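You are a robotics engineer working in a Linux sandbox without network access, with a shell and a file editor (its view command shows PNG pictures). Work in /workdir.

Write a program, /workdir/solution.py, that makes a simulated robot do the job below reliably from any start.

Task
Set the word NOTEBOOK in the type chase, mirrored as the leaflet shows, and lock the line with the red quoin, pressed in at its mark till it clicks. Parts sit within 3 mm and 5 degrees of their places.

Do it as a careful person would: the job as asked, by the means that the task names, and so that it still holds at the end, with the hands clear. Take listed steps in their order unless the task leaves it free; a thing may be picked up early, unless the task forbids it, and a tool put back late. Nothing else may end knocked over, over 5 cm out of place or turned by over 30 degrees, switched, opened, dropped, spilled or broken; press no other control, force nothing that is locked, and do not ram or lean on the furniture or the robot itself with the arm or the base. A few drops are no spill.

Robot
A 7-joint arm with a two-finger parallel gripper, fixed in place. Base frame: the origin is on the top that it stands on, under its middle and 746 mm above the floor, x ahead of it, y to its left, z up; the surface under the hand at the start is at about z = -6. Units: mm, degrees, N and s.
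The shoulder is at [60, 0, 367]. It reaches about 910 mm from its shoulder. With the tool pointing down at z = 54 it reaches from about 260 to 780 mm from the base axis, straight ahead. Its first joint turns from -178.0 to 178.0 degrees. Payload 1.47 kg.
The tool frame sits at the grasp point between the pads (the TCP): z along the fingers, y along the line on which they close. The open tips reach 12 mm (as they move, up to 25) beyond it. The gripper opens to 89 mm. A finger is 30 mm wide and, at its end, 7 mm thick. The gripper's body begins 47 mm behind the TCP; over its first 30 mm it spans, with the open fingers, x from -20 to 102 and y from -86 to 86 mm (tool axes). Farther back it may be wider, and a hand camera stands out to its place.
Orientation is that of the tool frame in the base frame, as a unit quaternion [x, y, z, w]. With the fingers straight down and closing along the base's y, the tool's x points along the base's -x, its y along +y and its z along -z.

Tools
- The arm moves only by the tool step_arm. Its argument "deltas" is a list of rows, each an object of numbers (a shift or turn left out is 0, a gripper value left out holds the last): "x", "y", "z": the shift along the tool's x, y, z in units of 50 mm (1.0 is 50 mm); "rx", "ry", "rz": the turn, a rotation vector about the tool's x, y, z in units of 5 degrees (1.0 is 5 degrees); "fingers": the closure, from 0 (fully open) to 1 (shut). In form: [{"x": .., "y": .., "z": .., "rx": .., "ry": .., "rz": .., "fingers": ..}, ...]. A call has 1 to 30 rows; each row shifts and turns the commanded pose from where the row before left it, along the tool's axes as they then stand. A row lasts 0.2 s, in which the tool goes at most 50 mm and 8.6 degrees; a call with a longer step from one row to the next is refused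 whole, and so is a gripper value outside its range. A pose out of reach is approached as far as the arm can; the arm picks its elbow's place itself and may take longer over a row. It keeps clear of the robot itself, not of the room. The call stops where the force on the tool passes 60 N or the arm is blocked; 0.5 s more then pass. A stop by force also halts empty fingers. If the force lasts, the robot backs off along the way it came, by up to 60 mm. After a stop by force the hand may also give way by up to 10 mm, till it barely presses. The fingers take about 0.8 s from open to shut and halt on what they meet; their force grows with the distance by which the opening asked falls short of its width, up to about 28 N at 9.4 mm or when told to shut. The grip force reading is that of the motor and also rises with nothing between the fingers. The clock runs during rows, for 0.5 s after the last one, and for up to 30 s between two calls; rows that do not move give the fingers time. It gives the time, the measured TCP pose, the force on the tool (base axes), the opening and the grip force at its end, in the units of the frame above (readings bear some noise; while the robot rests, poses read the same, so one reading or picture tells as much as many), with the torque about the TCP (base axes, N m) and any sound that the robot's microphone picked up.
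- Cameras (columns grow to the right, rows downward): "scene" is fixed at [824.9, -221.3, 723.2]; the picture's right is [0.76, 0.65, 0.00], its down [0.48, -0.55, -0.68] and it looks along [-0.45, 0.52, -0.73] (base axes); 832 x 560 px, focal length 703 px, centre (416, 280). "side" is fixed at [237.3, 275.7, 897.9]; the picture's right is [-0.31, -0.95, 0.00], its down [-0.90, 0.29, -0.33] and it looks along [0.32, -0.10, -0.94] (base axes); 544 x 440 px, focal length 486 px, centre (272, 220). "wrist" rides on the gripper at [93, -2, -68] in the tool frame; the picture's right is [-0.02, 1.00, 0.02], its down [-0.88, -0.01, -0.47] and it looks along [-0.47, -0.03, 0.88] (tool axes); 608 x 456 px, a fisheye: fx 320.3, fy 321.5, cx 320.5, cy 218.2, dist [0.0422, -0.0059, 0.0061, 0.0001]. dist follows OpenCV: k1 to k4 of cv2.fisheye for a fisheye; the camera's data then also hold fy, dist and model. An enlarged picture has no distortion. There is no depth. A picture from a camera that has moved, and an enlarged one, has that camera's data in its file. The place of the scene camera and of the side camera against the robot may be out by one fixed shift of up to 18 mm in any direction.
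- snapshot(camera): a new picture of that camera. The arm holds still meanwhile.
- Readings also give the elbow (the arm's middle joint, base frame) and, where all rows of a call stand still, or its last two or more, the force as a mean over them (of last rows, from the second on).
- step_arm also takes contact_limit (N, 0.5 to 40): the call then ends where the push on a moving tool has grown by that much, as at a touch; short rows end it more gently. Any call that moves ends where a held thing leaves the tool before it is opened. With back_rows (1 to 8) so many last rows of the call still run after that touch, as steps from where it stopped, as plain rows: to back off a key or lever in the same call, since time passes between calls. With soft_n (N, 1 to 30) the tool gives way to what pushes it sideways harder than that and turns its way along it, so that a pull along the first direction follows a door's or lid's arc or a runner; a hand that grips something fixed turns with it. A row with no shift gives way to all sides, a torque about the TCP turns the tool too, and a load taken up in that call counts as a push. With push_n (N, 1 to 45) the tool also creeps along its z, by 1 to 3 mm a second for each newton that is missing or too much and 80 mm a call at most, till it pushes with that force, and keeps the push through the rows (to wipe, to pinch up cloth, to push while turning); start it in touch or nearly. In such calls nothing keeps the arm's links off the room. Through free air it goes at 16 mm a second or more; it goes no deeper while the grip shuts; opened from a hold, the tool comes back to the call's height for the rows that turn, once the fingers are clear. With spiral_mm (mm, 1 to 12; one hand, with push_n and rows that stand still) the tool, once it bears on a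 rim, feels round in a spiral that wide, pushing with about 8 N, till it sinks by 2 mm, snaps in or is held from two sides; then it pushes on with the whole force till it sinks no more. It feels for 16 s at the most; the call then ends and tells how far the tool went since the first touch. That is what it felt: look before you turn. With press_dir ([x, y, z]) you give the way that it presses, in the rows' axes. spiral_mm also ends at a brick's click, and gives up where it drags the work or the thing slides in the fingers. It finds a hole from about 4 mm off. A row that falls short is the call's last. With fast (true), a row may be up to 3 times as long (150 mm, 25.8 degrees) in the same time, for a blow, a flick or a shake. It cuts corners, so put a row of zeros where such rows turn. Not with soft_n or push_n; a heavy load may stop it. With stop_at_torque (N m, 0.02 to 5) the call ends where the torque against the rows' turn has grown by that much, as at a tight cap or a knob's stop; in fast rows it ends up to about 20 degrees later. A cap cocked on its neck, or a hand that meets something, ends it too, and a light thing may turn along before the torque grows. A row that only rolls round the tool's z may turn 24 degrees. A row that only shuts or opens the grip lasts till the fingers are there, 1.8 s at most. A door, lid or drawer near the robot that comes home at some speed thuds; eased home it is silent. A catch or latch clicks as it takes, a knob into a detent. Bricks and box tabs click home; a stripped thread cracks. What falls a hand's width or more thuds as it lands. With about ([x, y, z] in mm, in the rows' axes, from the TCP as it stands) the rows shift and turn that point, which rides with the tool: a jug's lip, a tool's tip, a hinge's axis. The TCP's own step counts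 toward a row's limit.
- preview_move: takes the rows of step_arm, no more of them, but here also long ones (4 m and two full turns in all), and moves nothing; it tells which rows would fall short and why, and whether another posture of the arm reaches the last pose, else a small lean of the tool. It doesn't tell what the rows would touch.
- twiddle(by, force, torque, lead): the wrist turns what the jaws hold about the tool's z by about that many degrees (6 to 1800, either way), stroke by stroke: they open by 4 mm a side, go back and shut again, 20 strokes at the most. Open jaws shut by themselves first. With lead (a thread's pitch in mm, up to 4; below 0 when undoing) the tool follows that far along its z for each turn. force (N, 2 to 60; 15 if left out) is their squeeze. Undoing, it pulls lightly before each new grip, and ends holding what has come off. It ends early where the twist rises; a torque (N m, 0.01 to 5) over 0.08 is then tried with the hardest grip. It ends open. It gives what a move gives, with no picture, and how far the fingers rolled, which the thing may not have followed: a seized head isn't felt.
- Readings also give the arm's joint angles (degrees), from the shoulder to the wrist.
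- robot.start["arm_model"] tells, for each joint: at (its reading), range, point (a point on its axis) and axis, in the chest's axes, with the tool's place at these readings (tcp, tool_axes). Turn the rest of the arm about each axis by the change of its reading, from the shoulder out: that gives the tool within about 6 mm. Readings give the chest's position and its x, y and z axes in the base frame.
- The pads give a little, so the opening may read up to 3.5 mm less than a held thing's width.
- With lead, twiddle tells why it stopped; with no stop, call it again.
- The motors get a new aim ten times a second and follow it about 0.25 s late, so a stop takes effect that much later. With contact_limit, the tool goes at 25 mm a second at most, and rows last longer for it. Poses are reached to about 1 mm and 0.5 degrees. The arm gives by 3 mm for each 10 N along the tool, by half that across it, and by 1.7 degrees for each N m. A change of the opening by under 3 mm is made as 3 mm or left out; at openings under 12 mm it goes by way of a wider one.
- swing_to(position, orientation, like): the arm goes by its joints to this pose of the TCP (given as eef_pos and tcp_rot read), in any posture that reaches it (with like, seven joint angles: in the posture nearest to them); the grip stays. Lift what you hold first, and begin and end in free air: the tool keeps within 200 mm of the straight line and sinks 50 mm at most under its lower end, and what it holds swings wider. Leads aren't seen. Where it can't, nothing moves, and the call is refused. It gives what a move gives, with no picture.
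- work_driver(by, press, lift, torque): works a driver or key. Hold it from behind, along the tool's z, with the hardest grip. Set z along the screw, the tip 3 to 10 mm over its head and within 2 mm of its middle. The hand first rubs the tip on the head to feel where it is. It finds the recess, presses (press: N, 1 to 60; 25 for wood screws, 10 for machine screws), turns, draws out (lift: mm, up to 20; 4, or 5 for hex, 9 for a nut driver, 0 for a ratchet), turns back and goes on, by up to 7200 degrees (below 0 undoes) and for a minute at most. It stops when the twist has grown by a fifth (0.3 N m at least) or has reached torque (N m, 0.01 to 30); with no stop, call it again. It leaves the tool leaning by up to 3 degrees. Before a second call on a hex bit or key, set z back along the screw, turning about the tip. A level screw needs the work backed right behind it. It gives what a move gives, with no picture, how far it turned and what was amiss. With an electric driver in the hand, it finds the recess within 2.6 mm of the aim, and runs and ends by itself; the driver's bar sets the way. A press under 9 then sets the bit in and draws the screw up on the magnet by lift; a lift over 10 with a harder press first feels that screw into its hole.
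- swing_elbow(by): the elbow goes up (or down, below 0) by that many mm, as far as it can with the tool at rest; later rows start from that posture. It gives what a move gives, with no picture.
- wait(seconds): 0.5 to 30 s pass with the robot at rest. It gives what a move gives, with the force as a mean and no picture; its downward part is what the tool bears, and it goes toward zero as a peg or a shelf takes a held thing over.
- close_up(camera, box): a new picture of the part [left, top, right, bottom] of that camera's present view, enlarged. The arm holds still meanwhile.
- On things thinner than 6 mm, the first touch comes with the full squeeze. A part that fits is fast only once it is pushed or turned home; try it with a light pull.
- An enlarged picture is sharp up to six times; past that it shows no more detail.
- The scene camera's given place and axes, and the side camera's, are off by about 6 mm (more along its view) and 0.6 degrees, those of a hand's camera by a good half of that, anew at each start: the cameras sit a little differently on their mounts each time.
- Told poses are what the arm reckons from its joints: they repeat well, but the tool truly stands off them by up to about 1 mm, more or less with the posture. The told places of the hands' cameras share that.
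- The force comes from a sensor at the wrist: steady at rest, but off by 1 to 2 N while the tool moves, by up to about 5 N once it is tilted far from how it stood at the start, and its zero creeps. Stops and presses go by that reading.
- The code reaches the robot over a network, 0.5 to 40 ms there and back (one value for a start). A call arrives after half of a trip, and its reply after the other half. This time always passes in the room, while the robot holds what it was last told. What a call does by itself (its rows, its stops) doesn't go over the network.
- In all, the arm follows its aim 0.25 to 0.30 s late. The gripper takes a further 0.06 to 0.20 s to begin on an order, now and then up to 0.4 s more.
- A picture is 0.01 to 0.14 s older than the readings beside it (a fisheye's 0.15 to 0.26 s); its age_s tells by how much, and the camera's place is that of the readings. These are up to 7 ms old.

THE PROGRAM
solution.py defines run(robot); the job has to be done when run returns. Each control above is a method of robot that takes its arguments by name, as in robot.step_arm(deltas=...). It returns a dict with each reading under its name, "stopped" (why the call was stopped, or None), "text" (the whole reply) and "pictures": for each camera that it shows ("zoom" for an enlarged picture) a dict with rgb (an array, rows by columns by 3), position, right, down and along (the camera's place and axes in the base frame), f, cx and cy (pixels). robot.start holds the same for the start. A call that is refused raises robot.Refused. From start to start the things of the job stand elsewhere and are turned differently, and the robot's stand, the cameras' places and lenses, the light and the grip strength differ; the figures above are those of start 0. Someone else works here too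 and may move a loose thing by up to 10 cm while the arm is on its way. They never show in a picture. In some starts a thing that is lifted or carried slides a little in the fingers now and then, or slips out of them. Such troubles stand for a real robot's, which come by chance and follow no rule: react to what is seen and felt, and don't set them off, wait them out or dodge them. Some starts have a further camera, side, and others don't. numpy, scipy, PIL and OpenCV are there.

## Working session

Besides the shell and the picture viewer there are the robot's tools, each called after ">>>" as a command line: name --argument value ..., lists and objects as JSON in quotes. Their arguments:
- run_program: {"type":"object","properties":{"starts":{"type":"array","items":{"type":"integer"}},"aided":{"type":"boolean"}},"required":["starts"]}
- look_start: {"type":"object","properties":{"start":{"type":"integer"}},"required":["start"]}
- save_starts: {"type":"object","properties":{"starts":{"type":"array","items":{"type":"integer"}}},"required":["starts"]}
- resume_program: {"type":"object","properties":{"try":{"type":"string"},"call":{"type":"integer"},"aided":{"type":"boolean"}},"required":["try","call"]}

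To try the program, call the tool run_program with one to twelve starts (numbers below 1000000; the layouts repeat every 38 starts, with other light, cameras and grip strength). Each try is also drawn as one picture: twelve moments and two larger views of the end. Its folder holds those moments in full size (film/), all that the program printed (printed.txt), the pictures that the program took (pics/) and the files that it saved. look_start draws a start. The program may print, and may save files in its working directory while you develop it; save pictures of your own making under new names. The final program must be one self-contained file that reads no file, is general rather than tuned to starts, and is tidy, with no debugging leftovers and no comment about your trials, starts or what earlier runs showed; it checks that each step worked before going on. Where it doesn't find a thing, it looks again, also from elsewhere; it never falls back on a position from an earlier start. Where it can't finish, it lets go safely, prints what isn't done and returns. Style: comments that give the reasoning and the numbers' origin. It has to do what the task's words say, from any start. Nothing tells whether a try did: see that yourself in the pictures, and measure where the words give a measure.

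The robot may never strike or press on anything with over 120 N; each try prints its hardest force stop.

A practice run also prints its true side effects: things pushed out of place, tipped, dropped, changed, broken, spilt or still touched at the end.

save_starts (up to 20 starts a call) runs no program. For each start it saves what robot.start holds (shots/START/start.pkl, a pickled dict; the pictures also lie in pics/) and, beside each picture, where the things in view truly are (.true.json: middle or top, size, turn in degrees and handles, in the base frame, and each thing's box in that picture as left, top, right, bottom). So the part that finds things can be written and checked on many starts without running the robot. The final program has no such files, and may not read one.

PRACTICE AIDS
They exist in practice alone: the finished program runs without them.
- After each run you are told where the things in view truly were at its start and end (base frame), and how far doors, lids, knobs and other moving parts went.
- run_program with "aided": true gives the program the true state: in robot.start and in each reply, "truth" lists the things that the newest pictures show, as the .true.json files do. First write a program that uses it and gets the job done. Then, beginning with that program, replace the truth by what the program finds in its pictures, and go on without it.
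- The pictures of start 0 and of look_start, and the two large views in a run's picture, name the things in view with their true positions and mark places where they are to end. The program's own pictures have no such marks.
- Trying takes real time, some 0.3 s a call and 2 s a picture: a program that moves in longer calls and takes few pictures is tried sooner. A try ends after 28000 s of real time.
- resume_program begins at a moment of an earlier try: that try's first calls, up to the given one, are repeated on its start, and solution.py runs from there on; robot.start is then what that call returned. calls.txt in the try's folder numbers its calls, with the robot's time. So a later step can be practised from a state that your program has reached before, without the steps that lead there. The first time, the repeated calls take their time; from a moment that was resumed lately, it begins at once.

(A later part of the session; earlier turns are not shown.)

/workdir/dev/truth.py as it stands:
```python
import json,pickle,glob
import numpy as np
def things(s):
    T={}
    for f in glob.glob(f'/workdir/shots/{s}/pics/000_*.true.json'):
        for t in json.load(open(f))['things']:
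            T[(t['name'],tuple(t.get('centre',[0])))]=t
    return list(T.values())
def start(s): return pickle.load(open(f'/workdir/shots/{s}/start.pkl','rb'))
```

```bash
cd /workdir && cat src/60_bench.py
```

```text
# ------------------------------------------------------------------ the bench

SURE = 0.68             # right fits reach 0.75 to 0.95, wrong ones stay under 0.6


class Bench:
    """What is known of the work place, and the looking that finds it out."""

    def __init__(self, arm):
        self.arm = arm
        self.chase, self.scale, self.foot = None, 1.0, None
        self.trays, self.pieces, self.strangers = [], [], []

    @property
    def ground(self):
        """The chase's frame, lowered onto the table."""
        return self.chase.shifted(-self.scale * TABLE_DEPTH * UP)

    @property
    def rails(self):
        return Box.spanning(self.chase, self.scale * FRAME[0] * BOTH, self.scale * FRAME[1] * BOTH, (-40, 0))

    def layer(self, height):
        return Box.spanning(self.ground if self.chase else Pose(), 2000 * BOTH, 2000 * BOTH, (-100, height))

    def leaflet(self, thickness):
        """The leaflet, up to 345 mm long, leans back by 36 degrees. Unseen, it counts as near and bench-wide."""
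        edge, half = self.foot or (self.ground @ Pose([0, 120, 0]), 450)
        return Box.spanning(edge @ Pose(R=turn('x', -36)), (half + 10) * BOTH, (-8, thickness), (0, 350))

    def obstacles(self, but=None):
        s = self.scale
        plate = Box.spanning(self.chase, s * PLATE[0] * BOTH, s * PLATE[1] * BOTH, (-40, 1 - s * PLATE_DEPTH))
        wall = Box.spanning(self.ground, 2000 * BOTH, (370, 600), (0, 1500))
        # The pockets keep 12 mm from the edges of their tray.
        rims = [Box(tray.pose, tray.half + [-12, -12, RIM_HEIGHT]) for tray in self.trays]
        return [*STAND, self.layer(0), plate, self.rails, self.leaflet(200), wall, *self.trays, *rims,
                *self.strangers, *(piece.bulk for piece in self.pieces if piece is not but)]

    def airspace(self):
        """Obstacles for swings, which stay above any piece, wherever someone may have put it."""
        return self.obstacles() + [self.layer(35)] if self.chase else STAND + [self.layer(60)]

    def look(self, target, radius, eyes, heading=None):
        """A picture of the target from the first of the places eyes that is in reach and has it in sight."""
        tall = STAND + [self.leaflet(200)] if self.foot else STAND
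        eyes = [eye for eye in eyes if not any(box.hides(eye, target[None], 8)[0] for box in tall)]
        if self.arm.point_camera(target, eyes, self.airspace(), heading):
            return self.arm.close_up(target, radius)
        return None

    def screened(self, view, place):
        """The view, knowing what may hide a piece at that place."""
        view = copy.copy(view)
        view.screens = view.screens + [self.rails, *self.trays] + [p for p in self.pieces if 12 < norm(p.pose.p - place) < 70]
        return view

    # -------------------------------------------------------------- the chase

    def find_chase(self):
        spots = sorted((spot_chase(View(picture), (330, 0), 520) for picture in self.arm.robot.start['pictures'].values()),
                       key=lambda spot: -spot[0])
        sweep = [turn('z', bearing) @ [450, 0, 0] for bearing in (0, 35, -35, -65)]
        for place in [pose.p for _, pose in spots] + sweep:
            # From 450 mm up the hand passes over everything on the bench.
            under = unit(place * [1, 1, 0]) * np.clip(norm(place[:2]), 380, 480)
            view = self.look(under, 300, [under + 450 * UP])
            score, rough = spot_chase(view, under, 160) if view else (0, None)
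            for pose in (rough, rough @ Pose(R=turn('z', 180))) if score > 0.45 else ():
                if fit_chase([view], pose)[3] > 0.62:
                    self.chase = snap_chase(view, pose)[0]
                    if self.measure_chase([view]):
                        return
                    self.chase = None
        raise Trouble('the chase was not found')

    def measure_chase(self, views):
        """Views with the hand turned every way, the fingertips and a touch tell the camera's error from the chase's pose."""
        arm, rough = self.arm, self.chase
        outward = unit(rough.p * [1, 1, 0])
        arm.set_opening(20)         # at this opening a fingertip lands on each rail
        for place, heading in (((-110, 0, 200), 0), ((120, 0, 180), 0), ((0, -130, 170), -100), ((0, 30, 220), 80)):
            eyes = [rough(np.multiply(place, share) + rise * UP) for share, rise in ((1, 0), (1, 50), (0.5, 140))]
            views.append(self.look(rough.p, 108, eyes, turn('z', heading) @ outward))
        views = [view for view in views if view]
        self.chase, self.scale, arm.mount, support = fit_chase(views, rough)
        if len(views) < 4 or support < 0.6:
            return False
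        self.hover_upright(self.chase([0, -110, 70]))       # the bare table sets the dark fingers off
        fingers = (arm.close_up(arm.tool(15 * UP), 35), arm.tool, arm.opening)
        rails = self.hover_upright(self.chase((TIP + 40) * UP)).shifted(-40 * UP)
        early = arm.slide(rails.shifted(7 * UP), 5, contact_limit=6)
        touched = not early and arm.slide(rails.shifted(-8 * UP), 1, contact_limit=4)
        arm.settle()
        felt = self.chase.shifted((arm.tool.p - rails.p) * UP)
        arm.slide(rails.shifted(40 * UP))
        if touched:
            self.chase, self.scale, arm.mount, _ = fit_chase(views, felt, fingers)
        return bool(touched)

    def hover_upright(self, place):
        """Brings the TCP there, with the fingers down and closing across the chase."""
        R = self.chase.R @ turn('z', [0, 180]) @ turn('x', 180)
        for i in np.argsort(self.arm.postures(np.tile(place, (2, 1)), R, self.airspace())[1]):
            if self.arm.travel(Pose(place, R[i]), self.airspace()):
                return Pose(place, R[i])
        raise Trouble('the hand cannot get over the chase')

    # -------------------------------------------------------------- the pieces

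    def survey(self, attempt=0):
        """Looks over the bench and inspects whatever is new. Each attempt looks from other places."""
        ground, views = self.ground, []
        aside = turn('z', 110 * attempt) @ [min(45 * attempt, 110), 0, 0]
        for x, y in ((260, 90), (260, -110), (30, -110), (-190, -90), (-190, 110), (30, 90)):
            target = np.array([x, y, 10]) + aside
            eyes = [ground(target * share + height * UP) for share in (1, 0.75, 0.5, 0.2) for height in (400, 470)]
            if self.arm.point_camera(ground(target), eyes, self.airspace()):
                views.append(self.arm.close_up(ground(target), 300))
        # The stand's deck overhangs the table: what lies near it shows only from aside.
        for bearing in (-25, 35):
            target = turn('z', bearing) @ [210, 0, 0]
            views.append(self.look(target, 200, [target * reach + 330 * UP for reach in (1.8, 1.5)]))
        views = [view for view in views if view]
        if not views:
            raise Trouble('the bench cannot be seen')
        if not self.trays or not self.foot:
            self.trays, self.foot = find_trays(views, ground), find_leaflet(views, ground)
        self.account_for([Clues(view, ground, self.trays) for view in views])

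    def account_for(self, clues):
        """Forgets the pieces that have gone, and inspects one patch after another till all are explained."""
        def explain(box, margin):
            for each in clues:
                each.explain(box, margin)

        self.pieces = [piece for piece in self.pieces if max(each.area_of(piece) for each in clues) > 70]
        self.strangers = []
        explain(Box.spanning(self.chase, *np.reshape(MARK[:4], (2, 2)) * self.scale, (0, 1)), 4)
        if self.foot:
            explain(self.leaflet(6), 0)
        for piece in self.pieces:
            explain(piece.bulk, 4)
        for _ in range(40):
            area, spot, red, round_about = max((each.strongest() for each in clues), key=lambda patch: patch[0])
            if area < 45:       # a piece's smallest patch has over 100 mm2
                break
            large = round_about > 3300      # more than four pieces would cover: a foil roll, say
            piece = None if large or norm(spot[:2]) > 950 else self.inspect(spot, red)
            if piece:
                self.note(piece)
                explain(piece.bulk, 4)
                explain(Box(Pose(spot), [5, 5, 5]), 0)
            else:
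                self.strangers.append(Box(Pose(spot), [50, 50, 130] if large else [16, 16, 13]))
                explain(self.strangers[-1], 0)
        self.strangers = [box for box in self.strangers if all(box.distance(p.pose.p) > 8 for p in self.pieces)]

    def note(self, piece):
        """Enters a piece, in place of any older entry for it."""
        only_one = piece.kind is not None and WORD.count(piece.kind) < 2
        self.pieces = [other for other in self.pieces if norm(other.pose.p - piece.pose.p) > 11
                       and not (only_one and other.kind == piece.kind)] + [piece]

    def forget(self, piece):
        self.pieces = [other for other in self.pieces if other is not piece]

    def look_from(self, spot, bearing, slopes=(38, 25, 12)):
        eyes = [spot + turn('z', bearing + aside) @ turn('y', slope) @ UP * (250 - 1.2 * slope)
                for slope in slopes for aside in (0, 25, -25)]
        view = self.look(spot, 45, eyes)
        return [self.screened(view, spot)] if view else []

    def inspect(self, spot, red):
        """Looks at a spot from more and more sides, till the piece there is known; None if there is none."""
        views, block = [], None
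        outward = np.degrees(np.arctan2(spot[1], spot[0]))
        for bearing in (-70, 70, 180, 0, 120, -120):
            new = self.look_from(spot, outward + bearing)
            views += new
            if not new or len(views) < 2:
                continue
            if not red:
                sure, piece = best_fit(standing_letters(views, spot, self.ground.p[2], self.scale), views)
                if sure > SURE and norm(piece.pose.p - spot) < 21:
                    return self.settled(piece, views)
            block = find_cuboid(views, spot, self.scale, red)
            if block and red:
                sure, piece = best_fit(quoin_ends(block, self.scale), views)
                if sure > SURE:
                    return self.settled(piece, views)
            elif block and len(views) > 2:
                return self.read(block, views)
            if len(views) > 3:
                break
        return self.read(block, views) if block and not red else None

    def read(self, block, views):
        """Seeks the glyph on a block's sides. Unread, it is taken to be on the side that could not be seen."""
        def shown(side):
            return max(map(side.facing, views))

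        sides = sorted(block_sides(block, self.scale), key=lambda side: -side.pose.R[2, 2])
        for side in (None, *sides[:3]):
            if side and shown(side) < 0.6:
                normal = side.pose.R[:, 2]
                views = views + self.look_from(block.pose.p, np.degrees(np.arctan2(normal[1], normal[0])), (48, 38, 30))
            elif side:
                continue
            sure, piece = best_fit(block_letters(block, views, self.scale), views)
            if sure > SURE:
                return self.settled(piece, views)
        sure, piece = best_fit([next((side for side in sides if shown(side) < 0.45), sides[3])], views)
        return self.settled(piece, views) if sure > SURE else None

    @staticmethod
    def settled(piece, views):
        """A piece that nearly rests on a face does so exactly."""
        axis = abs(piece.pose.R[2]).argmax()
        top = piece.pose.R[:, axis] * np.sign(piece.pose.R[2, axis])
        if top[2] < np.cos(np.radians(4)):
            return piece
        level = Pose(piece.pose.p, spin(np.degrees(np.cross(top, UP))) @ piece.pose.R)
        return fit_piece(piece.at(level), views, spread=(3, 3, 3, 0.01, 0.01, 8))[0]

    def recheck(self, piece, view):
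        """Measures a known piece anew; if it is no longer there, forgets it and gives None."""
        sure, seen = find_again(piece, self.screened(view, piece.pose.p), np.eye(3), 8, 21)
        self.forget(piece)
        if sure < SURE:
            return None
        self.note(seen)
        return seen
```

```bash
cd /workdir && cat src/70_grasp.py
```

```text
# ------------------------------------------------------------------ grasps

HOVER = 50.0            # from this far above a piece the camera sees it, and swings clear all pieces
RELEASE = 5.0           # the least change of the opening that surely frees a piece
# The six ways to rest on the table, and how many quarter turns each is from upright.
RESTS = [(np.eye(3), 0), *((turn(axis, angle), 1) for axis in 'xy' for angle in (90, -90)), (turn('x', 180), 2)]


def risk(gap):
    """Cost of passing something at that gap; the hand arrives within about 0.6 mm of its aim."""
    return np.where(gap > 0.6, 1.5 * np.exp(-np.maximum(gap, 0) / 0.8), np.inf)


class Holds:
    """A stack of ways to hold a piece: tool poses in its frame, the width gripped and the area under a pad."""

    def __init__(self, piece, p, R):
        self.piece, self.p, self.R = piece, p, R
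        across = abs(R[:, :, 1]).argmax(1)
        self.width = 2 * piece.half[across]
        self.area = np.zeros(len(p))
        grid = np.array(list(itertools.product(np.linspace(-1, 1, 41)[1::2], repeat=2)), np.float32)
        for axis in set(across):
            face = np.insert(grid, axis, 0, axis=1) * piece.half.astype(np.float32)
            these = across == axis
            x, z = (R[these, :, k].astype(np.float32) @ face.T - (p * R[:, :, k]).sum(1)[these, None] for k in (0, 2))
            # The rubber ends a millimetre or two short of the finger's outline.
            cover = np.clip(np.minimum(14 - abs(x), TIP - 1.5 - z) + 0.5, 0, 1)
            self.area[these] = cover.mean(1) * 4 * piece.half.prod() / piece.half[axis]

    @classmethod
    def all_for(cls, piece):
        """Across its width or depth, at any lean that keeps the hand above it, deep or shallow, centred or not."""
        R = np.concatenate([turn('z', yaw) @ turn('y', np.arange(0, 360, 5)) for yaw in range(0, 360, 90)])
        R = R[(piece.pose.R @ R)[:, 2, 2] < -0.25]
        depths = np.arange(-9, piece.half[2] - 4, 0.75)
        places = np.array([(x, 0, TIP + z) for x in ticks(13, 1) for z in depths])
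        holds = cls(piece, -(places @ R.transpose(0, 2, 1)).reshape(-1, 3), np.repeat(R, len(places), 0))
        return holds[holds.area > 50]

    def __getitem__(self, which):
        part = copy.copy(self)
        part.p, part.R, part.width, part.area = self.p[which], self.R[which], self.width[which], self.area[which]
        return part

    def tools(self, pose):
        return pose(self.p), pose.R @ self.R

    def gaps(self, arm, pose, obstacles, spare):
        """The hand's gap to the obstacles with the piece at pose, while the fingers open by spare."""
        p, R = self.tools(pose)
        obstacles = [box for box in obstacles if box.distance(pose.p) < 260]
        gap = np.zeros(len(p))
        for width in set(self.width):
            these = self.width == width
            gap[these] = arm.hand_gap(p[these], R[these], obstacles, (width - 2, width + spare))
        return gap


@dataclasses.dataclass
class Grasp:
    piece: Piece            # as it will lie once the fingers have shut on it
    hold: Pose              # the tool in the piece's frame
    opening: float
    goal: Pose              # its place in the chase, or None if it has to be put down on the way
    cost: float


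def onward_costs(bench, holds, goals, obstacles):
    """For each hold, the cost of bringing the piece to each of the goals, and (last row) by way of the table."""
    arm, weak = bench.arm, 60 / np.minimum(holds.area, 220)
    costs = []
    for goal in goals:
        # In the channel the fingers have room only over the rails.
        able = (abs(holds.R[:, 1, 1]) > 0.9) & (holds.R[:, 2, 2] < -0.5)
        costs.append(np.full(len(weak), np.inf))
        costs[-1][able] = (weak + 1 + holds.R[:, 2, 2])[able] + risk(holds[able].gaps(arm, goal, obstacles, RELEASE) + 0.3)
    by_table = np.full(len(weak), np.inf)
    for R, turns in RESTS:
        pose = bench.ground @ Pose(abs(R[2]) @ holds.piece.half * UP, R)
        able = (R @ holds.R)[:, 2, 2] < -0.4
        cost = weak[able] + risk(holds[able].gaps(arm, pose, [bench.layer(0)], RELEASE) - 1) + 1.2 * turns
        by_table[able] = np.minimum(by_table[able], cost)
    # Putting it down adds a move, and the last move still has to follow.
    return np.array(costs + [by_table + 1.6])


def plan_grasps(bench, piece, goals):
    """Workable grasps, best first. If none is square to the piece, the shutting fingers may turn it."""
    arm, obstacles, grasps = bench.arm, bench.obstacles(but=piece), []
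    for skew in (0, 12, -12, 24, -24, 35, -35):
        if grasps and skew > 0:
            break
        turned = piece.at(Pose(piece.pose.p, turn('z', skew) @ piece.pose.R))
        holds = Holds.all_for(turned)
        diagonal = 2 * piece.half.max() * np.sin(np.radians(abs(skew)))
        tight = risk(holds.gaps(arm, turned.pose, obstacles, diagonal + RELEASE) - 0.3) + 0.2
        holds, tight = holds[np.isfinite(tight)], tight[np.isfinite(tight)]
        if not len(tight):
            continue
        roomy = risk(holds.gaps(arm, turned.pose, obstacles, diagonal + 11) - 0.3)
        off_centre = abs((holds.p * holds.R[:, :, 0]).sum(1)) / 300
        costs = onward_costs(bench, holds, [] if skew else goals, obstacles) + np.minimum(tight, roomy) + off_centre
        lean = np.unique(holds.R.round(3).reshape(-1, 9), axis=0, return_inverse=True)[1].ravel()
        for goal, cost in zip([None, *goals[::-1]], costs[::-1]):
            order = np.argsort(cost)[:np.isfinite(cost).sum()]
            best = order[np.unique(lean[order], return_index=True)[1]]      # the best hold at each lean
            if not len(best):
                continue
            total = cost[best] + 0.1 * arm.postures(*holds[best].tools(turned.pose), obstacles)[1]
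            total += 0.1 * arm.postures(*holds[best].tools(goal), obstacles)[1] if goal else 0.1
            grasps += [Grasp(turned, Pose(holds.p[i], holds.R[i]), holds.width[i] + diagonal + (11 if roomy[i] < tight[i] else RELEASE),
                             goal, each) for i, each in zip(best, total) if np.isfinite(each)]
    return sorted(grasps, key=lambda grasp: grasp.cost)


def plan_rests(bench, held):
    """Poses on the free table in front of the chase for a piece held so (in the tool's frame), best first."""
    arm, ground, obstacles = bench.arm, bench.ground, bench.obstacles()
    others = STAND + bench.trays + bench.strangers + bench.pieces
    spots = ground(np.array([(x, y, 0) for x in range(-200, 241, 20) for y in (-110, -135, -160)]))
    room = np.min([box.distance(spots + 15 * UP) for box in others], 0)
    # Some 470 mm from its base the arm can lean the hand every way.
    spots = spots[np.argsort(abs(norm(spots[:, :2]) - 470) / 4 + norm(spots - ground.p) / 10 - np.minimum(room, 85))[[0, 4, 10]]]
    poses, costs = [], []
    for (R, turns), yaw, (rank, spot) in itertools.product(RESTS, range(-180, 180, 30), enumerate(spots)):
        pose = Pose(spot + abs(R[2]) @ held.half * UP, ground.R @ turn('z', yaw) @ R)
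        # Upright, it is best turned as in the chase; lying, with its top toward the robot.
        poses.append(pose)
        costs.append(8 * turns + 0.2 * rank + (1 + pose.R[:, 2] @ unit(spot) if turns == 1 else abs(yaw) / 120))
    tools = [pose @ held.pose.inverse() for pose in poses]
    p, R = np.array([tool.p for tool in tools]), np.array([tool.R for tool in tools])
    costs = costs + risk(arm.hand_gap(p, R, obstacles, (arm.opening, arm.opening + 12)))
    able = np.flatnonzero(np.isfinite(costs) & (R[:, 2, 2] < -0.25))
    if len(able):
        costs[able] += arm.postures(p[able], R[able], obstacles)[1]
    return [poses[i] for i in able[np.argsort(costs[able])] if np.isfinite(costs[i])]
```

```bash
cd /workdir && cat src/80_job.py
```

```text
# ------------------------------------------------------------------ the job

PARTS = [*WORD, QUOIN]      # in the leaflet's order: from the far end of the chase toward the red mark


class Compositor:
    """Sets one part after another, and looks again whenever a step has not worked out."""

    def __init__(self, robot):
        self.arm = Arm(robot)
        self.bench = Bench(self.arm)
        self.locked = False

    # -------------------------------------------------------------- the line

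    def places(self, index):
        """The poses in which that part is rightly set."""
        if PARTS[index] == QUOIN:
            x, height = -sum(map(WIDTH.get, WORD)) / 2, QUOIN_SIZE[2]       # the middle of the gap that is left
        else:
            x, height = CHANNEL[0] - sum(map(WIDTH.get, WORD[:index])) - WIDTH[WORD[index]] / 2, BODY
        place = self.bench.chase @ Pose(self.bench.scale * np.array([x, 0, height / 2 - CHANNEL_DEPTH]))
        return [place @ Pose(R=turn('z', yaw)) for yaw in ((0, 180) if PARTS[index] in SYMMETRIC else (0,))]

    def sits(self, piece, index):
        """Well within the 3 mm and 5 degrees allowed; the quoin may stand proud till it is pressed."""
        slack = [2.5, 2, 9 if piece.kind == QUOIN else 2]
        return piece.kind == PARTS[index] and any(
            (abs(place.local(piece.pose.p)) < slack).all() and place.angle_to(piece.pose) < 4.5 for place in self.places(index))

    def line(self):
        """The pieces that are set, up to the first that is not."""
        line = []
        for index in range(len(PARTS)):
            line += [piece for piece in self.bench.pieces if self.sits(piece, index)][:1]
            if len(line) == index:
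                break
        return line

    def proofread(self):
        """Measures the whole line anew from above."""
        bench = self.bench
        if self.line():
            view = bench.look(bench.chase.p, 95, [bench.chase([x, y, 215]) for x in (0, -50, 50) for y in (-50, -100)])
            if view is None:
                raise Trouble('the line cannot be seen')
            for piece in self.line():
                bench.recheck(piece, view)

    # -------------------------------------------------------------- picking and placing

    def pick(self, piece, goals):
        """Takes the piece up; gives the place in the chase that this hold can reach, or None."""
        arm, bench = self.arm, self.bench
        for grasp in plan_grasps(bench, piece, goals)[:10]:
            tool = grasp.piece.pose @ grasp.hold
            way = unit(UP - tool.R[:, 1] * tool.R[2, 1])        # up, but along the pads
            if arm.travel(tool.shifted(HOVER * way), bench.airspace()) and arm.can_follow([tool]):
                break
        else:
            raise OutOfReach(f'no way to grip {piece.kind or "a block"}')
        arm.set_opening(grasp.opening)
        seen = bench.recheck(piece, arm.close_up(piece.pose.p, 38))
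        if seen is None:
            raise Trouble(f'{piece.kind or "a block"} is not where it was')
        if norm(seen.pose.p - piece.pose.p) > 2 or seen.pose.angle_to(piece.pose) > 4:
            raise Moved()
        tool = seen.pose @ piece.pose.inverse() @ tool
        bench.forget(seen)
        arm.slide(tool.shifted(38 * way))
        if arm.slide(tool, 5, contact_limit=6) and norm(arm.tool.p - tool.p) > 1.5:
            raise Trouble('the fingers met something on their way down')
        arm.set_opening(0)
        width = 2 * abs(grasp.hold.R[:, 1]) @ piece.half
        if not -4 < arm.opening - width < 1.5:      # the pads give by up to 3.5 mm
            arm.set_opening(grasp.opening)
            raise Trouble('the fingers did not shut squarely on the piece')
        arm.load = piece.at(grasp.hold.inverse())
        self.lift()
        return grasp.goal

    def lift(self):
        """Straight up, till hand and load are clear above the set type."""
        arm = self.arm
        height = min(arm.hand_gap(arm.aim.p[None], arm.aim.R[None], [self.bench.layer(40)], load=arm.load)[0], 22)
        if height < 22 and arm.slide(arm.aim.shifted((22 - height) * UP), 12) and arm.load:
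            raise Trouble('the piece left the fingers')

    def measure_load(self):
        """Looks at how the piece sits between the pads, where it may have slid or turned."""
        arm = self.arm
        view = arm.close_up(arm.tool(arm.load.pose.p), 36)
        if arm.opening < 8:
            raise Trouble('the piece left the fingers')
        sure, seen = find_again(arm.load.at(arm.tool @ arm.load.pose), view, arm.tool.R @ turn('x', 90), 14, 36)
        if sure < SURE - 0.1:
            raise Trouble('the piece in the fingers cannot be made out')
        pose = arm.tool.inverse() @ seen.pose
        # The flat pads allow only a slide along them and a turn about their normal.
        swivel = spin_of(pose.R @ arm.load.pose.R.T)[1]
        arm.load = arm.load.at(Pose(pose.p * [1, 0, 1], turn('y', swivel) @ arm.load.pose.R))

    def carry(self, place, height):
        """Brings the load over the place; gives the tool pose that puts it there, or None if there is none."""
        arm, bench = self.arm, self.bench
        if not arm.travel((place @ arm.load.pose.inverse()).shifted(height * UP), bench.airspace()):
            return None
        self.measure_load()
        tool = place @ arm.load.pose.inverse()
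        gap = arm.hand_gap(tool.p[None], tool.R[None], bench.obstacles(), (arm.opening, arm.opening + RELEASE))[0]
        return tool if gap > -0.3 and arm.can_follow([tool.shifted(height * UP), tool]) else None

    def release(self, place, spare):
        arm = self.arm
        piece = arm.load.at(place)
        arm.set_opening(2 * abs(arm.load.pose.R[1]) @ piece.half + spare)
        arm.load = None
        self.bench.note(piece)
        arm.slide(arm.aim.shifted(HOVER * UP), 12)
        return self.bench.recheck(piece, arm.close_up(place.p, 38))

    def put_down(self):
        """Rests the load on free table, as nearly upright as this hold allows."""
        arm, bench = self.arm, self.bench
        for choice in range(6):
            rests = plan_rests(bench, arm.load)
            tool = self.carry(rests[choice], HOVER + 10) if len(rests) > choice else None
            if tool:
                break
        else:
            raise Trouble('no place to put the piece down')
        place, kind = rests[choice], arm.load.kind
        arm.slide(tool.shifted(40 * UP))
        if arm.slide(tool.shifted(3 * UP), 5, contact_limit=6):
            bench.strangers.append(Box(Pose(place.p), [20, 20, 15]))
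            raise Trouble('something is in the way on the table')
        arm.slide(tool.shifted(-3 * UP), 1, contact_limit=3)
        seen = self.release(place, 11)
        if seen is None or kind is None:
            seen = bench.inspect(place.p, kind == QUOIN)
            if seen is None:
                raise Trouble('the piece is not where it was put down')
            bench.note(seen)

    def insert(self, place, index):
        """Lowers the load into the channel and pushes a letter up to the line; False if the hold won't do."""
        arm, along, across = self.arm, *self.bench.chase.R.T[:2]
        lead = 0 if arm.load.kind == QUOIN else 3       # a letter goes down clear of its neighbour
        tool = self.carry(place, 42)
        if tool is None:
            return False
        entry = tool.shifted(-lead * along)
        arm.slide(entry.shifted(28 * UP))
        for aside in (0, 1, -1):
            entry = tool.shifted(aside * across - lead * along)
            if not arm.slide(entry.shifted((CHANNEL_DEPTH + 4) * UP), 4, contact_limit=8):
                arm.slide(entry.shifted(-2 * UP), 1.3, contact_limit=6)
            arm.settle()
            proud = arm.tool.p[2] - tool.p[2]
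            if proud < (1.8 if lead else CHANNEL_DEPTH - 3):
                break
            arm.slide(arm.aim.shifted(5 * UP))
        else:
            raise Trouble(f'{PARTS[index]} does not go down into the channel')
        if lead:
            arm.slide(tool.shifted(1.5 * along + aside * across + (proud + 0.3) * UP), 0.8, contact_limit=4)
        seen = self.release(place.shifted(proud * UP * (lead == 0)), RELEASE)
        if seen is None or not self.sits(seen, index):
            raise Trouble(f'{PARTS[index]} does not sit in its place')
        return True

    def press_quoin(self, quoin):
        """Presses on the quoin's head with the shut fingertips, harder and harder, till it clicks."""
        arm, bench = self.arm, self.bench
        head = quoin.pose(quoin.half * UP)
        tool = bench.hover_upright(head + (TIP + 25) * UP).shifted(-25 * UP)
        arm.set_opening(0)
        arm.slide(tool.shifted(5 * UP), 5, contact_limit=6)
        arm.slide(tool.shifted(-10 * UP), 1, contact_limit=4)
        for force in (10, 20, 30, 38, 45):
            arm.call('step_arm', deltas=[{}] * 6, push_n=force)
            if arm.clicked:
                break
        arm.aim = arm.tool
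        proud = arm.tool.p[2] - TIP - self.places(len(WORD))[0](quoin.half * UP)[2]
        arm.slide(tool.shifted(30 * UP))
        bench.note(quoin.at(Pose([*quoin.pose.p[:2], self.places(len(WORD))[0].p[2] + max(proud, 0)], quoin.pose.R)))
        self.locked = arm.clicked and proud < 2
        if not self.locked:
            raise Trouble('the quoin did not click home')

    # -------------------------------------------------------------- the sequence

    def advance(self):
        """Makes one move toward setting the next part."""
        bench, line = self.bench, self.line()
        index = len(line)
        loose = sorted((piece for piece in bench.pieces if piece not in line), key=lambda piece: norm(piece.pose.p - bench.chase.p))
        on_chase = [piece for piece in loose if bench.rails.distance(piece.pose.p - 20 * UP) < 3]
        wanted = [piece for piece in loose if piece.kind == PARTS[index]]
        choice = on_chase or wanted + [piece for piece in loose if piece.kind is None]
        if not choice:
            raise Trouble(f'{PARTS[index]} was not found')
        # Failing those, another part of the job may be in the hand's way.
        beside = [piece for piece in loose if piece.kind in PARTS and 0 < norm(piece.pose.p - choice[0].pose.p) < 60]
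        for piece in choice + beside:
            try:
                place = self.pick(piece, self.places(index) if piece in wanted else [])
            except OutOfReach:
                continue
            except Moved:
                return
            self.arm.clicked = False
            if place is None or not self.insert(place, index):
                self.put_down()
            return
        bench.forget(choice[0])
        raise Trouble(f'no way to grip {PARTS[index]}')

    def let_go(self):
        """Frees the hand after a trouble: what it still holds goes down on the table."""
        arm = self.arm
        if arm.load:
            arm.set_opening(0)
            if arm.opening < 8:
                arm.load = None
        self.lift()
        if arm.load:
            self.put_down()

    def work(self):
        bench, troubles, unsure = self.bench, 0, True
        bench.find_chase()
        for _ in range(60):     # nine parts of up to three moves each, and as many again for mishaps
            try:
                if unsure:
                    self.let_go()
                    self.proofread()
                    bench.survey(troubles)
                    unsure = False
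                if len(self.line()) < len(PARTS):
                    self.advance()
                elif not self.locked:
                    self.press_quoin(self.line()[-1])
                else:
                    self.proofread()
                    if len(self.line()) == len(PARTS):
                        return
                    raise Trouble('the locked line does not look right')
            except Trouble as trouble:
                troubles, unsure = troubles + 1, True
                if troubles > 5:
                    raise
                print(f'Looking again: {trouble}.')
        raise Trouble('too many moves')


def run(robot):
    compositor = Compositor(robot)
    try:
        compositor.work()
        print('NOTEBOOK is set and the quoin has clicked home.')
    except Trouble as trouble:
        print(f'Not done: {trouble}.')
```

```bash
cd /workdir && cat dev/debug.py dev/lib.py dev/sm.py; cat src/45_survey.py; ls runs
```

```text
# ---- development wrapper
import pickle,time,traceback,os
_run=run
def run(robot):
    global find_again,best_fit,plan_grasps
    np.set_printoptions(precision=1,suppress=True,linewidth=200)
    log=open('log.txt','w'); N=[0]; PICS={}; EV=[]; t0=time.time(); S={}
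    def L(*a): print(*a,file=log,flush=True)
    def loc(p):
        b=S.get('c') and S['c'].bench
        return b.chase.local(p) if b and b.chase else np.array(p)
    def pcs(p): return p and f"{p.kind} at {loc(p.pose.p)} yaw {(p.pose.yaw-S['c'].bench.chase.yaw+180)%360-180:.1f} tilt {np.degrees(np.arccos(np.clip(p.pose.R[2,2],-1,1))):.0f}"
    def pk(p): return p and (p.kind,p.pose.p,p.pose.R,p.scale,p.half)
    class W:
        def __getattr__(s,n):
            f=getattr(robot,n)
            if n in ('start','Refused'): return f
            def g(**k):
                N[0]+=1
                try: r=f(**k)
                except robot.Refused as e: L(f'  #{N[0]}',n,'REFUSED',e); raise
                if n=='close_up':
                    p=dict(r['pictures']['zoom']); p['rgb']=cv2.imencode('.jpg',p['rgb'],[1,96,cv2.IMWRITE_JPEG_SAMPLING_FACTOR,cv2.IMWRITE_JPEG_SAMPLING_FACTOR_444])[1]; PICS[N[0]]=p; S['pic']=N[0]; L(f'  #{N[0]} pic')
                elif n=='preview_move':
                    if 'fall short' in r['text']: L(f'  #{N[0]}',r['text'][:300])
                else:
                    o={a:b for a,b in k.items() if a not in('deltas','like','orientation','position','seconds')}
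                    snd=[l for l in r['text'].split('\n') if any(w in l.lower() for w in ('sound','click','thud','heard','microph'))]
                    L(f"  #{N[0]} {n[:5]} t{r['time_s']:.0f} {loc(r['eef_pos'])} F{loc(r['wrist_force'])-loc([0,0,0])} o{r['opening']} g{r['grip_force']}",o or '',r['stopped'] or '',snd or '',np.round(r['joint angles']) if n=='swing_to' else '')
                return r
            return g
    def wrap(cls,name,post=None):
        f=getattr(cls,name)
        def g(s,*a,**k):
            L('>',name,*[pcs(x) if isinstance(x,Piece) else loc(x.p) if isinstance(x,Pose) else loc(x) if isinstance(x,np.ndarray) else x for x in a if not isinstance(x,(list,View))])
            try: r=f(s,*a,**k)
            except Trouble as e: L('! TROUBLE in',name,repr(e)); raise
            if post: L('<',name,post(s,r))
            return r
        setattr(cls,name,g)
    i0=Compositor.__init__
    def init(s,r): i0(s,r); S['c']=s
    Compositor.__init__=init
    for n in ('pick','put_down','insert','press_quoin','let_go','proofread'): wrap(Compositor,n)
    m0=Compositor.measure_load
    def ml(s):
        a=s.arm.load.pose; m0(s); b=s.arm.load.pose; L('= load',b.p,'shift',b.p-a.p,'turn',round(a.angle_to(b),1))
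    Compositor.measure_load=ml
    wrap(Bench,'inspect',lambda s,r:pcs(r)); wrap(Bench,'survey',lambda s,r:([p.kind for p in s.pieces],[(loc(b.pose.p),b.half) for b in s.strangers+s.trays],s.foot and (loc(s.foot[0].p),s.foot[1])))
    wrap(Bench,'find_chase',lambda s,r:(s.chase.p,round(s.chase.yaw,2),round(s.scale,4),s.arm.mount))
    fa,bf,pg=find_again,best_fit,plan_grasps
    def best_fit(g,v,**k):
        r=bf(g,v,**k)
        if not k: L('= fit',len(g),len(v),round(r[0],2),pcs(r[1]))
        return r
    def find_again(p,v,fr,a,b):
        r=fa(p,v,fr,a,b); L('= again',S['pic'],round(r[0],2),pcs(r[1]),'d',r[1] and loc(r[1].pose.p)-loc(p.pose.p))
        EV.append((S['pic'],pk(p),pk(r[1]),r[0],fr,a,b,[(x.pose.p,x.pose.R,x.half) for x in v.screens])); return r
    def plan_grasps(b,p,goals):
        t=time.process_time(); r=pg(b,p,goals)
        for g in r[:1]:
            h=g.hold.inverse(); L('= plan',len(r),'cost',round(g.cost,2),'direct' if g.goal else 'table','piece in tool',h.p,'area',Holds(p,g.hold.p[None],g.hold.R[None]).area,'open',round(g.opening,1),'lean',round(np.degrees(np.arccos(min(1,-(g.piece.pose.R@g.hold.R)[2,2])))),'skew',round(g.piece.pose.angle_to(p.pose)),'cpu',round(time.process_time()-t,1))
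        return r
    try: _run(W())
    finally:
        b=S['c'].bench
        if b.chase: pickle.dump(dict(pics=PICS,ev=EV,chase=(b.chase.p,b.chase.R),scale=b.scale,mount=b.arm.mount,pieces=[pk(p) for p in b.pieces],trays=[(x.pose.p,x.pose.R,x.half) for x in b.trays],foot=b.foot and (b.foot[0].p,b.foot[0].R,b.foot[1])),open('data.pkl','wb'))
        L('real',round(time.time()-t0),'cpu',round(time.process_time()))
import glob,pickle,json,sys,os,time
for _f in sorted(glob.glob('/workdir/src/*.py')): exec(compile(open(_f).read(),_f,'exec'))
np.set_printoptions(precision=2,suppress=True,linewidth=170)
from truth import things,start
def bgr(a,g=1): return np.ascontiguousarray(np.clip(255*(np.maximum(a,0)/255)**g,0,255).astype(np.uint8)[:,:,::-1])
def mont(ims,cols,out='/workdir/dev/a.jpg',size=None):
    ims=[cv2.resize(i,size,interpolation=cv2.INTER_AREA) if size else i for i in ims]
    while len(ims)%cols: ims.append(ims[0]*0)
    cv2.imwrite(out,np.vstack([np.hstack(ims[i:i+cols]) for i in range(0,len(ims),cols)]),[1,88])
def txt(im,s,y=12,c=(0,0,255),sc=0.45): cv2.putText(im,str(s),(2,y),0,sc,c,1,cv2.LINE_AA); return im
def data(s):
    D=pickle.load(open(sorted(glob.glob(f'/workdir/runs/0[01][09]_start{s}/data.pkl'))[-1],'rb')); D['ch']=Pose(*D['chase']); return D
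SS=[1,2,3,4,6,13,14,20,26,28,32,33]
def draw(v,pc,size=180,rad=28,c=None,col=(0,0,255)):
    c=pc.pose.p if c is None else c
    r=rad*v.px_per_mm(c); k=size/(2*r); o=v.project(c)-r
    im=cv2.warpAffine(cv2.GaussianBlur(bgr(v.rgb),(0,0),max(0.3,0.4/k)),np.array([[k,0,-o[0]*k],[0,k,-o[1]*k]]),(size,size))
    if pc is not None:
        if not isinstance(pc,Piece): pc=Piece(None,pc.pose,1,pc.half)
        P,A,N=pc.edges(); sh=(N@unit(pc.pose.local(v.pose.p))).max(1)>0; P=pc.pose(P[sh])
        if pc.kind in WIDTH and pc.facing(v)>0: P=np.vstack([P,pc.face(glyph_outline(pc.kind)[0]*pc.scale)])
        for x in (v.project(P)-o)*k:
            x=np.round(x).astype(int)
            if 0<=x.min() and x.max()<size: im[x[1],x[0]]=col
    return im
def pviews(D,i): return [View(p,D['mount']) for t,p in D['views'] if isinstance(t,int) and t==i]
def sub(f,a,b,n=1):
    f=glob.glob(f'/workdir/src/{f}*')[0]; s=open(f).read(); assert a in s,(f,a); open(f,'w').write(s.replace(a,b,n))
class Fake:
    class Refused(Exception): pass
    def __init__(s,st): s.start=st
def truth_piece(t,sc):
    k=QUOIN if 'quoin' in t['name'] else t['name'][7].upper()
    return k,t
def rund(tag): return sorted(glob.glob(f'/workdir/runs/*{tag}'))[-1]
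def load(tag):
    D=pickle.load(open(rund(tag)+'/data.pkl','rb')); D['ch']=Pose(*D['chase']); return D
def pic(D,n): return View(dict(D['pics'][n],rgb=cv2.imdecode(D['pics'][n]['rgb'],1)),D['mount'])
def unpk(p): return p and Piece(p[0],Pose(p[1],p[2]),p[3],p[4])
def evview(D,e):
    v=pic(D,e[0]); v.screens=[Box(Pose(a,b),c) for a,b,c in e[7]]; return v
from lib import *
import re
for tag in sys.argv[1:]:
  for d in sorted(glob.glob(f'/workdir/runs/{tag}*')):
    t=open(d+'/log.txt').read()
    plans=re.findall(r'> pick (\w+).*tilt (\d+)\n= plan \d+ cost ([\d.]+) (\w).*area \[([\d.]+)\] open \S+ lean (\d+) skew (\d+)',t)
    F=max(norm(np.array(f.split(),float)) for f in re.findall(r' F\[([^\]]*)\]',t))
    ag=[float(a) for a in re.findall(r'= again \d+ (\S+)',t)]
    sh=[(round(norm(np.array(a.split(),float)),1),float(b)) for a,b in re.findall(r'shift \[([^\]]*)\] turn (\S+)',t)]
    print(d[14:],t.strip().split('\n')[-1],'Fmax %.0f'%F,'minfit',sorted(ag)[:2],'slips',[f'{a}/{b}' for a,b in sh if a>1.5 or b>2],'|',' '.join(f"{k[0]}{'' if ti=='0' else '_'+ti}{'>' if g=='d' else '.'}{le if int(le)>25 else ''}{'s'+sk if sk!='0' else ''}" for k,ti,c,g,a,le,sk in plans),re.findall(r"(\S+)\s+(?:stopped[^\[]*)?\['heard: ([^']*)",t),'REF',t.count('REFUSED'))
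# ------------------------------------------------------------------ views from above

TRAY_HEIGHT, RIM_HEIGHT = 10.5, 4.5     # the trays' boards, and their pockets' rims on top
MAP_HALF, MAP_STEP = (520, 400), 1.5


def map_points(plane):
    x, y = np.meshgrid(*(ticks(half, MAP_STEP) for half in MAP_HALF))
    return plane(np.dstack([x, y, 0 * x]))


def colour_maps(view, plane):
    """Warmth, redness and lightness on a plane, each against the table's, which fills most of any view."""
    rgb, seen = view.flat(plane, *MAP_HALF, MAP_STEP)
    rgb = cv2.GaussianBlur(rgb, (0, 0), 0.7)
    cues = np.array([warmth(rgb), redness(rgb), lightness(rgb)])
    table = seen & (cues[1] <= np.percentile(cues[1][seen], 40))
    return np.where(seen, cues - np.median(cues[:, table], 1)[:, None, None], np.nan)


def find_trays(views, ground):
    """The trays' boards: large, warm in some view, and table-green in none. They lie square to the chase."""
    warm, red, light = np.swapaxes([colour_maps(view, ground.shifted(TRAY_HEIGHT * UP)) for view in views], 0, 1)
    wood = ((warm > 0.13).any(0) & ~((warm < 0.08) & (red < 0.03) & (light > -0.45)).any(0)).astype(np.uint8)
    solid = cv2.morphologyEx(cv2.morphologyEx(wood, cv2.MORPH_CLOSE, np.ones((15, 15))), cv2.MORPH_OPEN, np.ones((55, 55)))
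    xs, ys = (ticks(half, MAP_STEP) for half in MAP_HALF)
    trays = []
    for left, top, width, height, _ in cv2.connectedComponentsWithStats(solid)[2][1:]:
        part = wood[top:top + height, left:left + width]
        columns, rows = left + np.flatnonzero(part.mean(0) > 0.6), top + np.flatnonzero(part.mean(1) > 0.6)
        if len(columns) and len(rows):
            trays.append(Box.spanning(ground, xs[columns[[0, -1]]], ys[rows[[0, -1]]], (-5, TRAY_HEIGHT)))
    return trays


def find_leaflet(views, ground):
    """The leaflet's foot (pose, half length): the long straight step from green to white behind the chase."""
    best = (150 * 0.015 / MAP_STEP, None)       # at least 150 mm of it have to show
    maps = np.array([colour_maps(view, ground)[1] for view in views], np.float32)
    x, y = np.meshgrid(ticks(430, MAP_STEP), np.arange(100, 290, MAP_STEP))
    for yaw in ticks(20, 0.5):
        pixels = ((np.dstack([x, y, 0 * x]) @ turn('z', yaw).T)[..., :2] + MAP_HALF) / MAP_STEP
        red = np.array([sample(layer, pixels) for layer in maps])
        step = np.clip(red[:, 4:] - red[:, :-4], 0, 0.04)
        gain = np.nansum(step, 0) / np.maximum(np.isfinite(step).sum(0), 1) - 0.018
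        total = gain.cumsum(1)
        run = total - np.minimum.accumulate(total, 1)
        row, end = np.unravel_index(run.argmax(), run.shape)
        if run[row, end] > best[0]:
            ends = x[0, [total[row, :end].argmin(), end]]
            foot = ground @ Pose(R=turn('z', yaw)) @ Pose([ends.mean(), y[row + 2, 0], 0])
            best = (run[row, end], (foot, np.ptp(ends) / 2))
    return best[1]


class Clues:
    """The brass and red patches of one view that nothing known accounts for yet."""

    def __init__(self, view, ground, trays):
        self.eye = view.pose.p
        warm, red, _ = np.nan_to_num(colour_maps(view, ground))
        chosen = warm > 0.2
        # On wood, brass shows as warmer still; the rims' shaded sides do too, but only as thin lines.
        broad = cv2.morphologyEx(warm, cv2.MORPH_OPEN, np.ones((3, 3)))[chosen]
        self.points, self.red = map_points(ground)[chosen], (red > np.maximum(0.3, 0.85 * warm))[chosen]
        self.open, self.height = np.ones(len(broad), bool), np.full(len(broad), 13.0)
        for tray in trays:
            over = tray.hides(self.eye, self.points, 3)
            if over.any():
                self.open[over] = broad[over] > np.median(broad[over]) + 0.13
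                self.height[over] += 8

    def explain(self, box, margin):
        self.open &= ~box.hides(self.eye, self.points, margin)

    def area_of(self, box):
        return box.hides(self.eye, self.points[self.open], 1).sum() * MAP_STEP ** 2

    def strongest(self):
        """Area (mm2) of the densest patch, its place, whether it is red, and the patches' area round about."""
        points = self.points[self.open]
        if not len(points):
            return 0, None, False, 0
        densest = points[cKDTree(points).query_ball_point(points, 14, return_length=True).argmax()]
        near = norm(points - densest) < 17
        middle = points[near].mean(0)
        sight = self.eye - middle
        return (near.sum() * MAP_STEP ** 2, middle + sight * self.height[self.open][near].mean() / sight[2],
                self.red[self.open][near].mean() > 0.4, (norm(points - densest) < 60).sum() * MAP_STEP ** 2)


003_start0
004_start0
006_start0
007_start0
008_start1
009_start1
009_start2
010_start13
010_start14
010_start20
010_start26
010_start28
010_start3
010_start32
010_start33
010_start4
010_start6
011_start0
012_start1
012_start13
012_start14
012_start20
012_start28
012_start6
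```

```bash
cd /workdir && grep -n "survey\|foot" runs/012_start6/log.txt | head; sed -n '/^#58 /,/^#68 /p' runs/012_start6/log.txt | cut -c1-260; sed -n 58,68p runs/012_start6/calls.txt | cut -c1-400
```

```text
29:> survey 0
80:! TROUBLE in survey Trouble('a swing ended early: the force on the tool passed its limit at 94 N (the readings are from after the stop); the commanded pose is now the measured one')
83:> survey 1
216:< survey (['quoin', 'B', 'E', 'O', 'O', 'K', 'T', 'A', 'P', 'O', 'N', 'D'], [(array([457.5, 236.8, -17.8]), array([16., 16., 13.])), (array([464. , 260.8, -17.8]), array([16., 16., 13.])), (array([461.9, 215.2, -17.8]), array([16., 16., 13.])), (array([-215.3,   30. ,  -28.1]), array([80.2, 70.5,  7.8])), (array([214.5,  30. , -28.1]), array([81. , 70.5,  7.8]))], (array([ -9.2, 191.4, -30.8]), np.float64(228.0)))
58 79.0 s swing_to
59 80.0 s wait
60 80.0 s close_up
61 83.7 s swing_to
62 84.7 s wait
63 84.7 s close_up
64 87.6 s swing_to
65 89.3 s swing_to
66 90.3 s wait
67 90.3 s close_up
68 92.2 s swing_to
```

```bash
cd /workdir && sed -n 25,90p runs/012_start6/log.txt | cut -c1-220; cat runs/012_start6/printed.txt; ls runs/012_start6 runs/012_start6/film
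```

```text
  #24 step_ t39 [-0.3 -0.1 65.3] F[ 0.1  0.1 -0.1] o19.5 g0.1    
< find_chase (array([492.8, 134.3,  23. ]), np.float64(-3.21), np.float64(0.9453), array([ 2.2, -2.3, -2.6,  0.1,  0.1,  0. ]))
> let_go
> proofread
> survey 0
  #25 swing t45 [180.3  72.8 296.6] F[-0.1  0.2 -0.2] o19.5 g0.0    [17. 28.  1. 83. -2. 59.  7.]
  #26 wait t46 [180.2  72.6 296.3] F[-0.1  0.2 -0.1] o19.5 g0.1    
  #27 pic
  #28 swing t47 [180.2 -93.5 296.5] F[-0.1  0.5 -0.2] o19.5 g0.1    [ 4. 20. -0. 95. -3. 55. 18.]
  #29 wait t48 [179.4 -93.  296.6] F[ 0.3  0.5 -0.1] o19.5 g0.2    
  #30 pic
  #31 swing t50 [-50.5 -93.3 296.4] F[ 0.1  0.3 -0.4] o19.5 g0.0    [  6. -24.   2. 144.  -4.  50.  22.]
  #32 wait t51 [-50.  -93.4 296.6] F[ 0.1  0.4 -0.3] o19.5 g0.0    
  #33 pic
  #34 swing t53 [-256.5  -42.1  295.9] F[ 0.4 -0.2 -0.4] o19.5 g0.1    [ 40. -62.   2. 163.  -8.  77.  79.]
  #35 wait t54 [-256.6  -42.2  296.7] F[ 0.3  0.2 -0.1] o19.5 g0.1    
  #36 pic
  #37 swing t55 [-270.5   92.9  296. ] F[0.2 0.7 0. ] o19.5 g0.2    [ 58. -41.   2. 155.  -7.  60.  51.]
  #38 wait t56 [-270.4   92.4  296.2] F[0.1 0.5 0.2] o19.5 g0.0    
  #39 pic
  #40 swing t59 [-50.6 107.  297.1] F[ 0.3  0.2 -0.4] o19.5 g0.1    [ 35.  -6.   0. 127.  -9.  52.  52.]
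  #41 wait t60 [-50.6 107.  297.1] F[ 0.2  0.1 -0.3] o19.5 g0.0    
  #42 pic
  #43 swing t62 [-142.4 -203.8  244.7] F[ 0.  -0.2  0.3] o19.5 g0.2    [-14. -29.   0. 154.   2.  60.  73.]
  #44 wait t63 [-142.5 -203.8  244.7] F[ 0.  -0.3  0.3] o19.5 g0.0    
  #45 pic
  #46 swing t66 [-286.1  100.4  252.2] F[0.1 0.  0.1] o19.5 g0.0    [ 52. -30.   2. 153.   8.  60.  66.]
  #47 wait t67 [-285.7  100.2  252.2] F[0.  0.  0.2] o19.5 g0.0    
  #48 pic
> inspect [-91.7  99.  -17.8] True
  #49 swing t70 [-20.7 123.6  89.8] F[-0.5  0.5  0. ] o19.5 g0.0    [ 30.  24.  -1. 125.  17.  30.  89.]
  #50 wait t71 [-20.9 123.1  90.2] F[-0.   0.3  0.1] o19.5 g0.1    
  #51 pic
  #52 swing t73 [-174.7  149.5   70.4] F[ 1.   0.6 -0.1] o19.5 g0.0    [ 47.  16.   2. 144. -39.  21.  41.]
  #53 wait t74 [-174.3  149.4   70.2] F[ 0.8  0.6 -0.1] o19.5 g0.0    
  #54 pic
= fit 2 2 1.0 quoin at [-96.9  98.5 -23.7] yaw 106.1 tilt 90
< inspect quoin at [-96.9  98.5 -23.8] yaw 113.1 tilt 90
> inspect [-194.6  114.6  -17.4] False
  #55 swing t76 [-183.2   46.9   88.8] F[-0.   0.1 -0.4] o19.5 g0.0    [ 32.   3.   4. 155.  10.  27.  20.]
  #56 wait t77 [-182.9   47.5   89.2] F[-0.4 -0.1 -0.6] o19.5 g0.0    
  #57 pic
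  #58 swing t79 [-279.8  141.4   78.4] F[ 0.2  0.4 -0.2] o19.5 g0.0    [ 57.   7.   5. 155. -26.  21.  24.]
  #59 wait t80 [-279.8  141.5   78.4] F[ 0.2  0.5 -0.2] o19.5 g0.0    
  #60 pic
= fit 0 2 0.0 None
  #61 swing t84 [-247.6  127.4   96.7] F[-0.   0.1 -0.1] o19.5 g0.0    [ 53.   1.   6. 161.  46.  10. 130.]
  #62 wait t85 [-247.2  127.4   96.8] F[-0.2  0.1  0.3] o19.5 g0.1    
  #63 pic
= fit 0 3 0.0 None
= fit 6 3 0.83 B at [-195.5  114.3  -23.4] yaw -160.3 tilt 90
< inspect B at [-195.5  114.3  -23.4] yaw -151.8 tilt 90
> inspect [334.2 168.2 -17.8] False
  #64 swing t88 [-34.7 254.3  97.3] F[-0.2 -1.7  3.5] o20.4 g0.1  the force on the tool passed its limit at 94 N (the readings are from after the stop); the commanded pose is now the measured one  [ 40.  31.   1. 115.  3
! TROUBLE in inspect Trouble('a swing ended early: the force on the tool passed its limit at 94 N (the readings are from after the stop); the commanded pose is now the measured one')
! TROUBLE in survey Trouble('a swing ended early: the force on the tool passed its limit at 94 N (the readings are from after the stop); the commanded pose is now the measured one')
> let_go
> proofread
> survey 1
  #65 swing t89 [165.6 149.2 297.8] F[-0.   0.4 -0.5] o23.1 g0.0    [26. 33. -0. 74. -6. 64. 41.]
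  #66 wait t90 [164.8 149.6 296.8] F[ 0.2  0.4 -0.6] o23.1 g0.0    
  #67 pic
  #68 swing t92 [177.9 -19.  296.9] F[ 0.6  0.6 -0.4] o23.1 g0.1    [13. 24. -1. 88. -8. 61. 52.]
  #69 wait t93 [178.  -19.  296.9] F[ 0.5  0.4 -0.5] o23.1 g0.0    
  #70 pic
  #71 swing t96 [-26.2   3.1 296.4] F[ 0.8  0.3 -0.8] o23.1 g0.1    [ 21.  -8.   2. 128. -11.  60.  89.]
Looking again: a swing ended early: the force on the tool passed its limit at 94 N (the readings are from after the stop); the commanded pose is now the measured one.
NOTEBOOK is set and the quoin has clicked home.
runs/012_start6:
calls.txt
data.pkl
film
film.png
log.txt
pics
printed.txt
solution.py

runs/012_start6/film:
00_0s.png
01_30s.png
02_55s.png
03_96s.png
04_123s.png
05_152s.png
06_195s.png
07_244s.png
08_303s.png
09_420s.png
10_517s.png
11_607s.png
```

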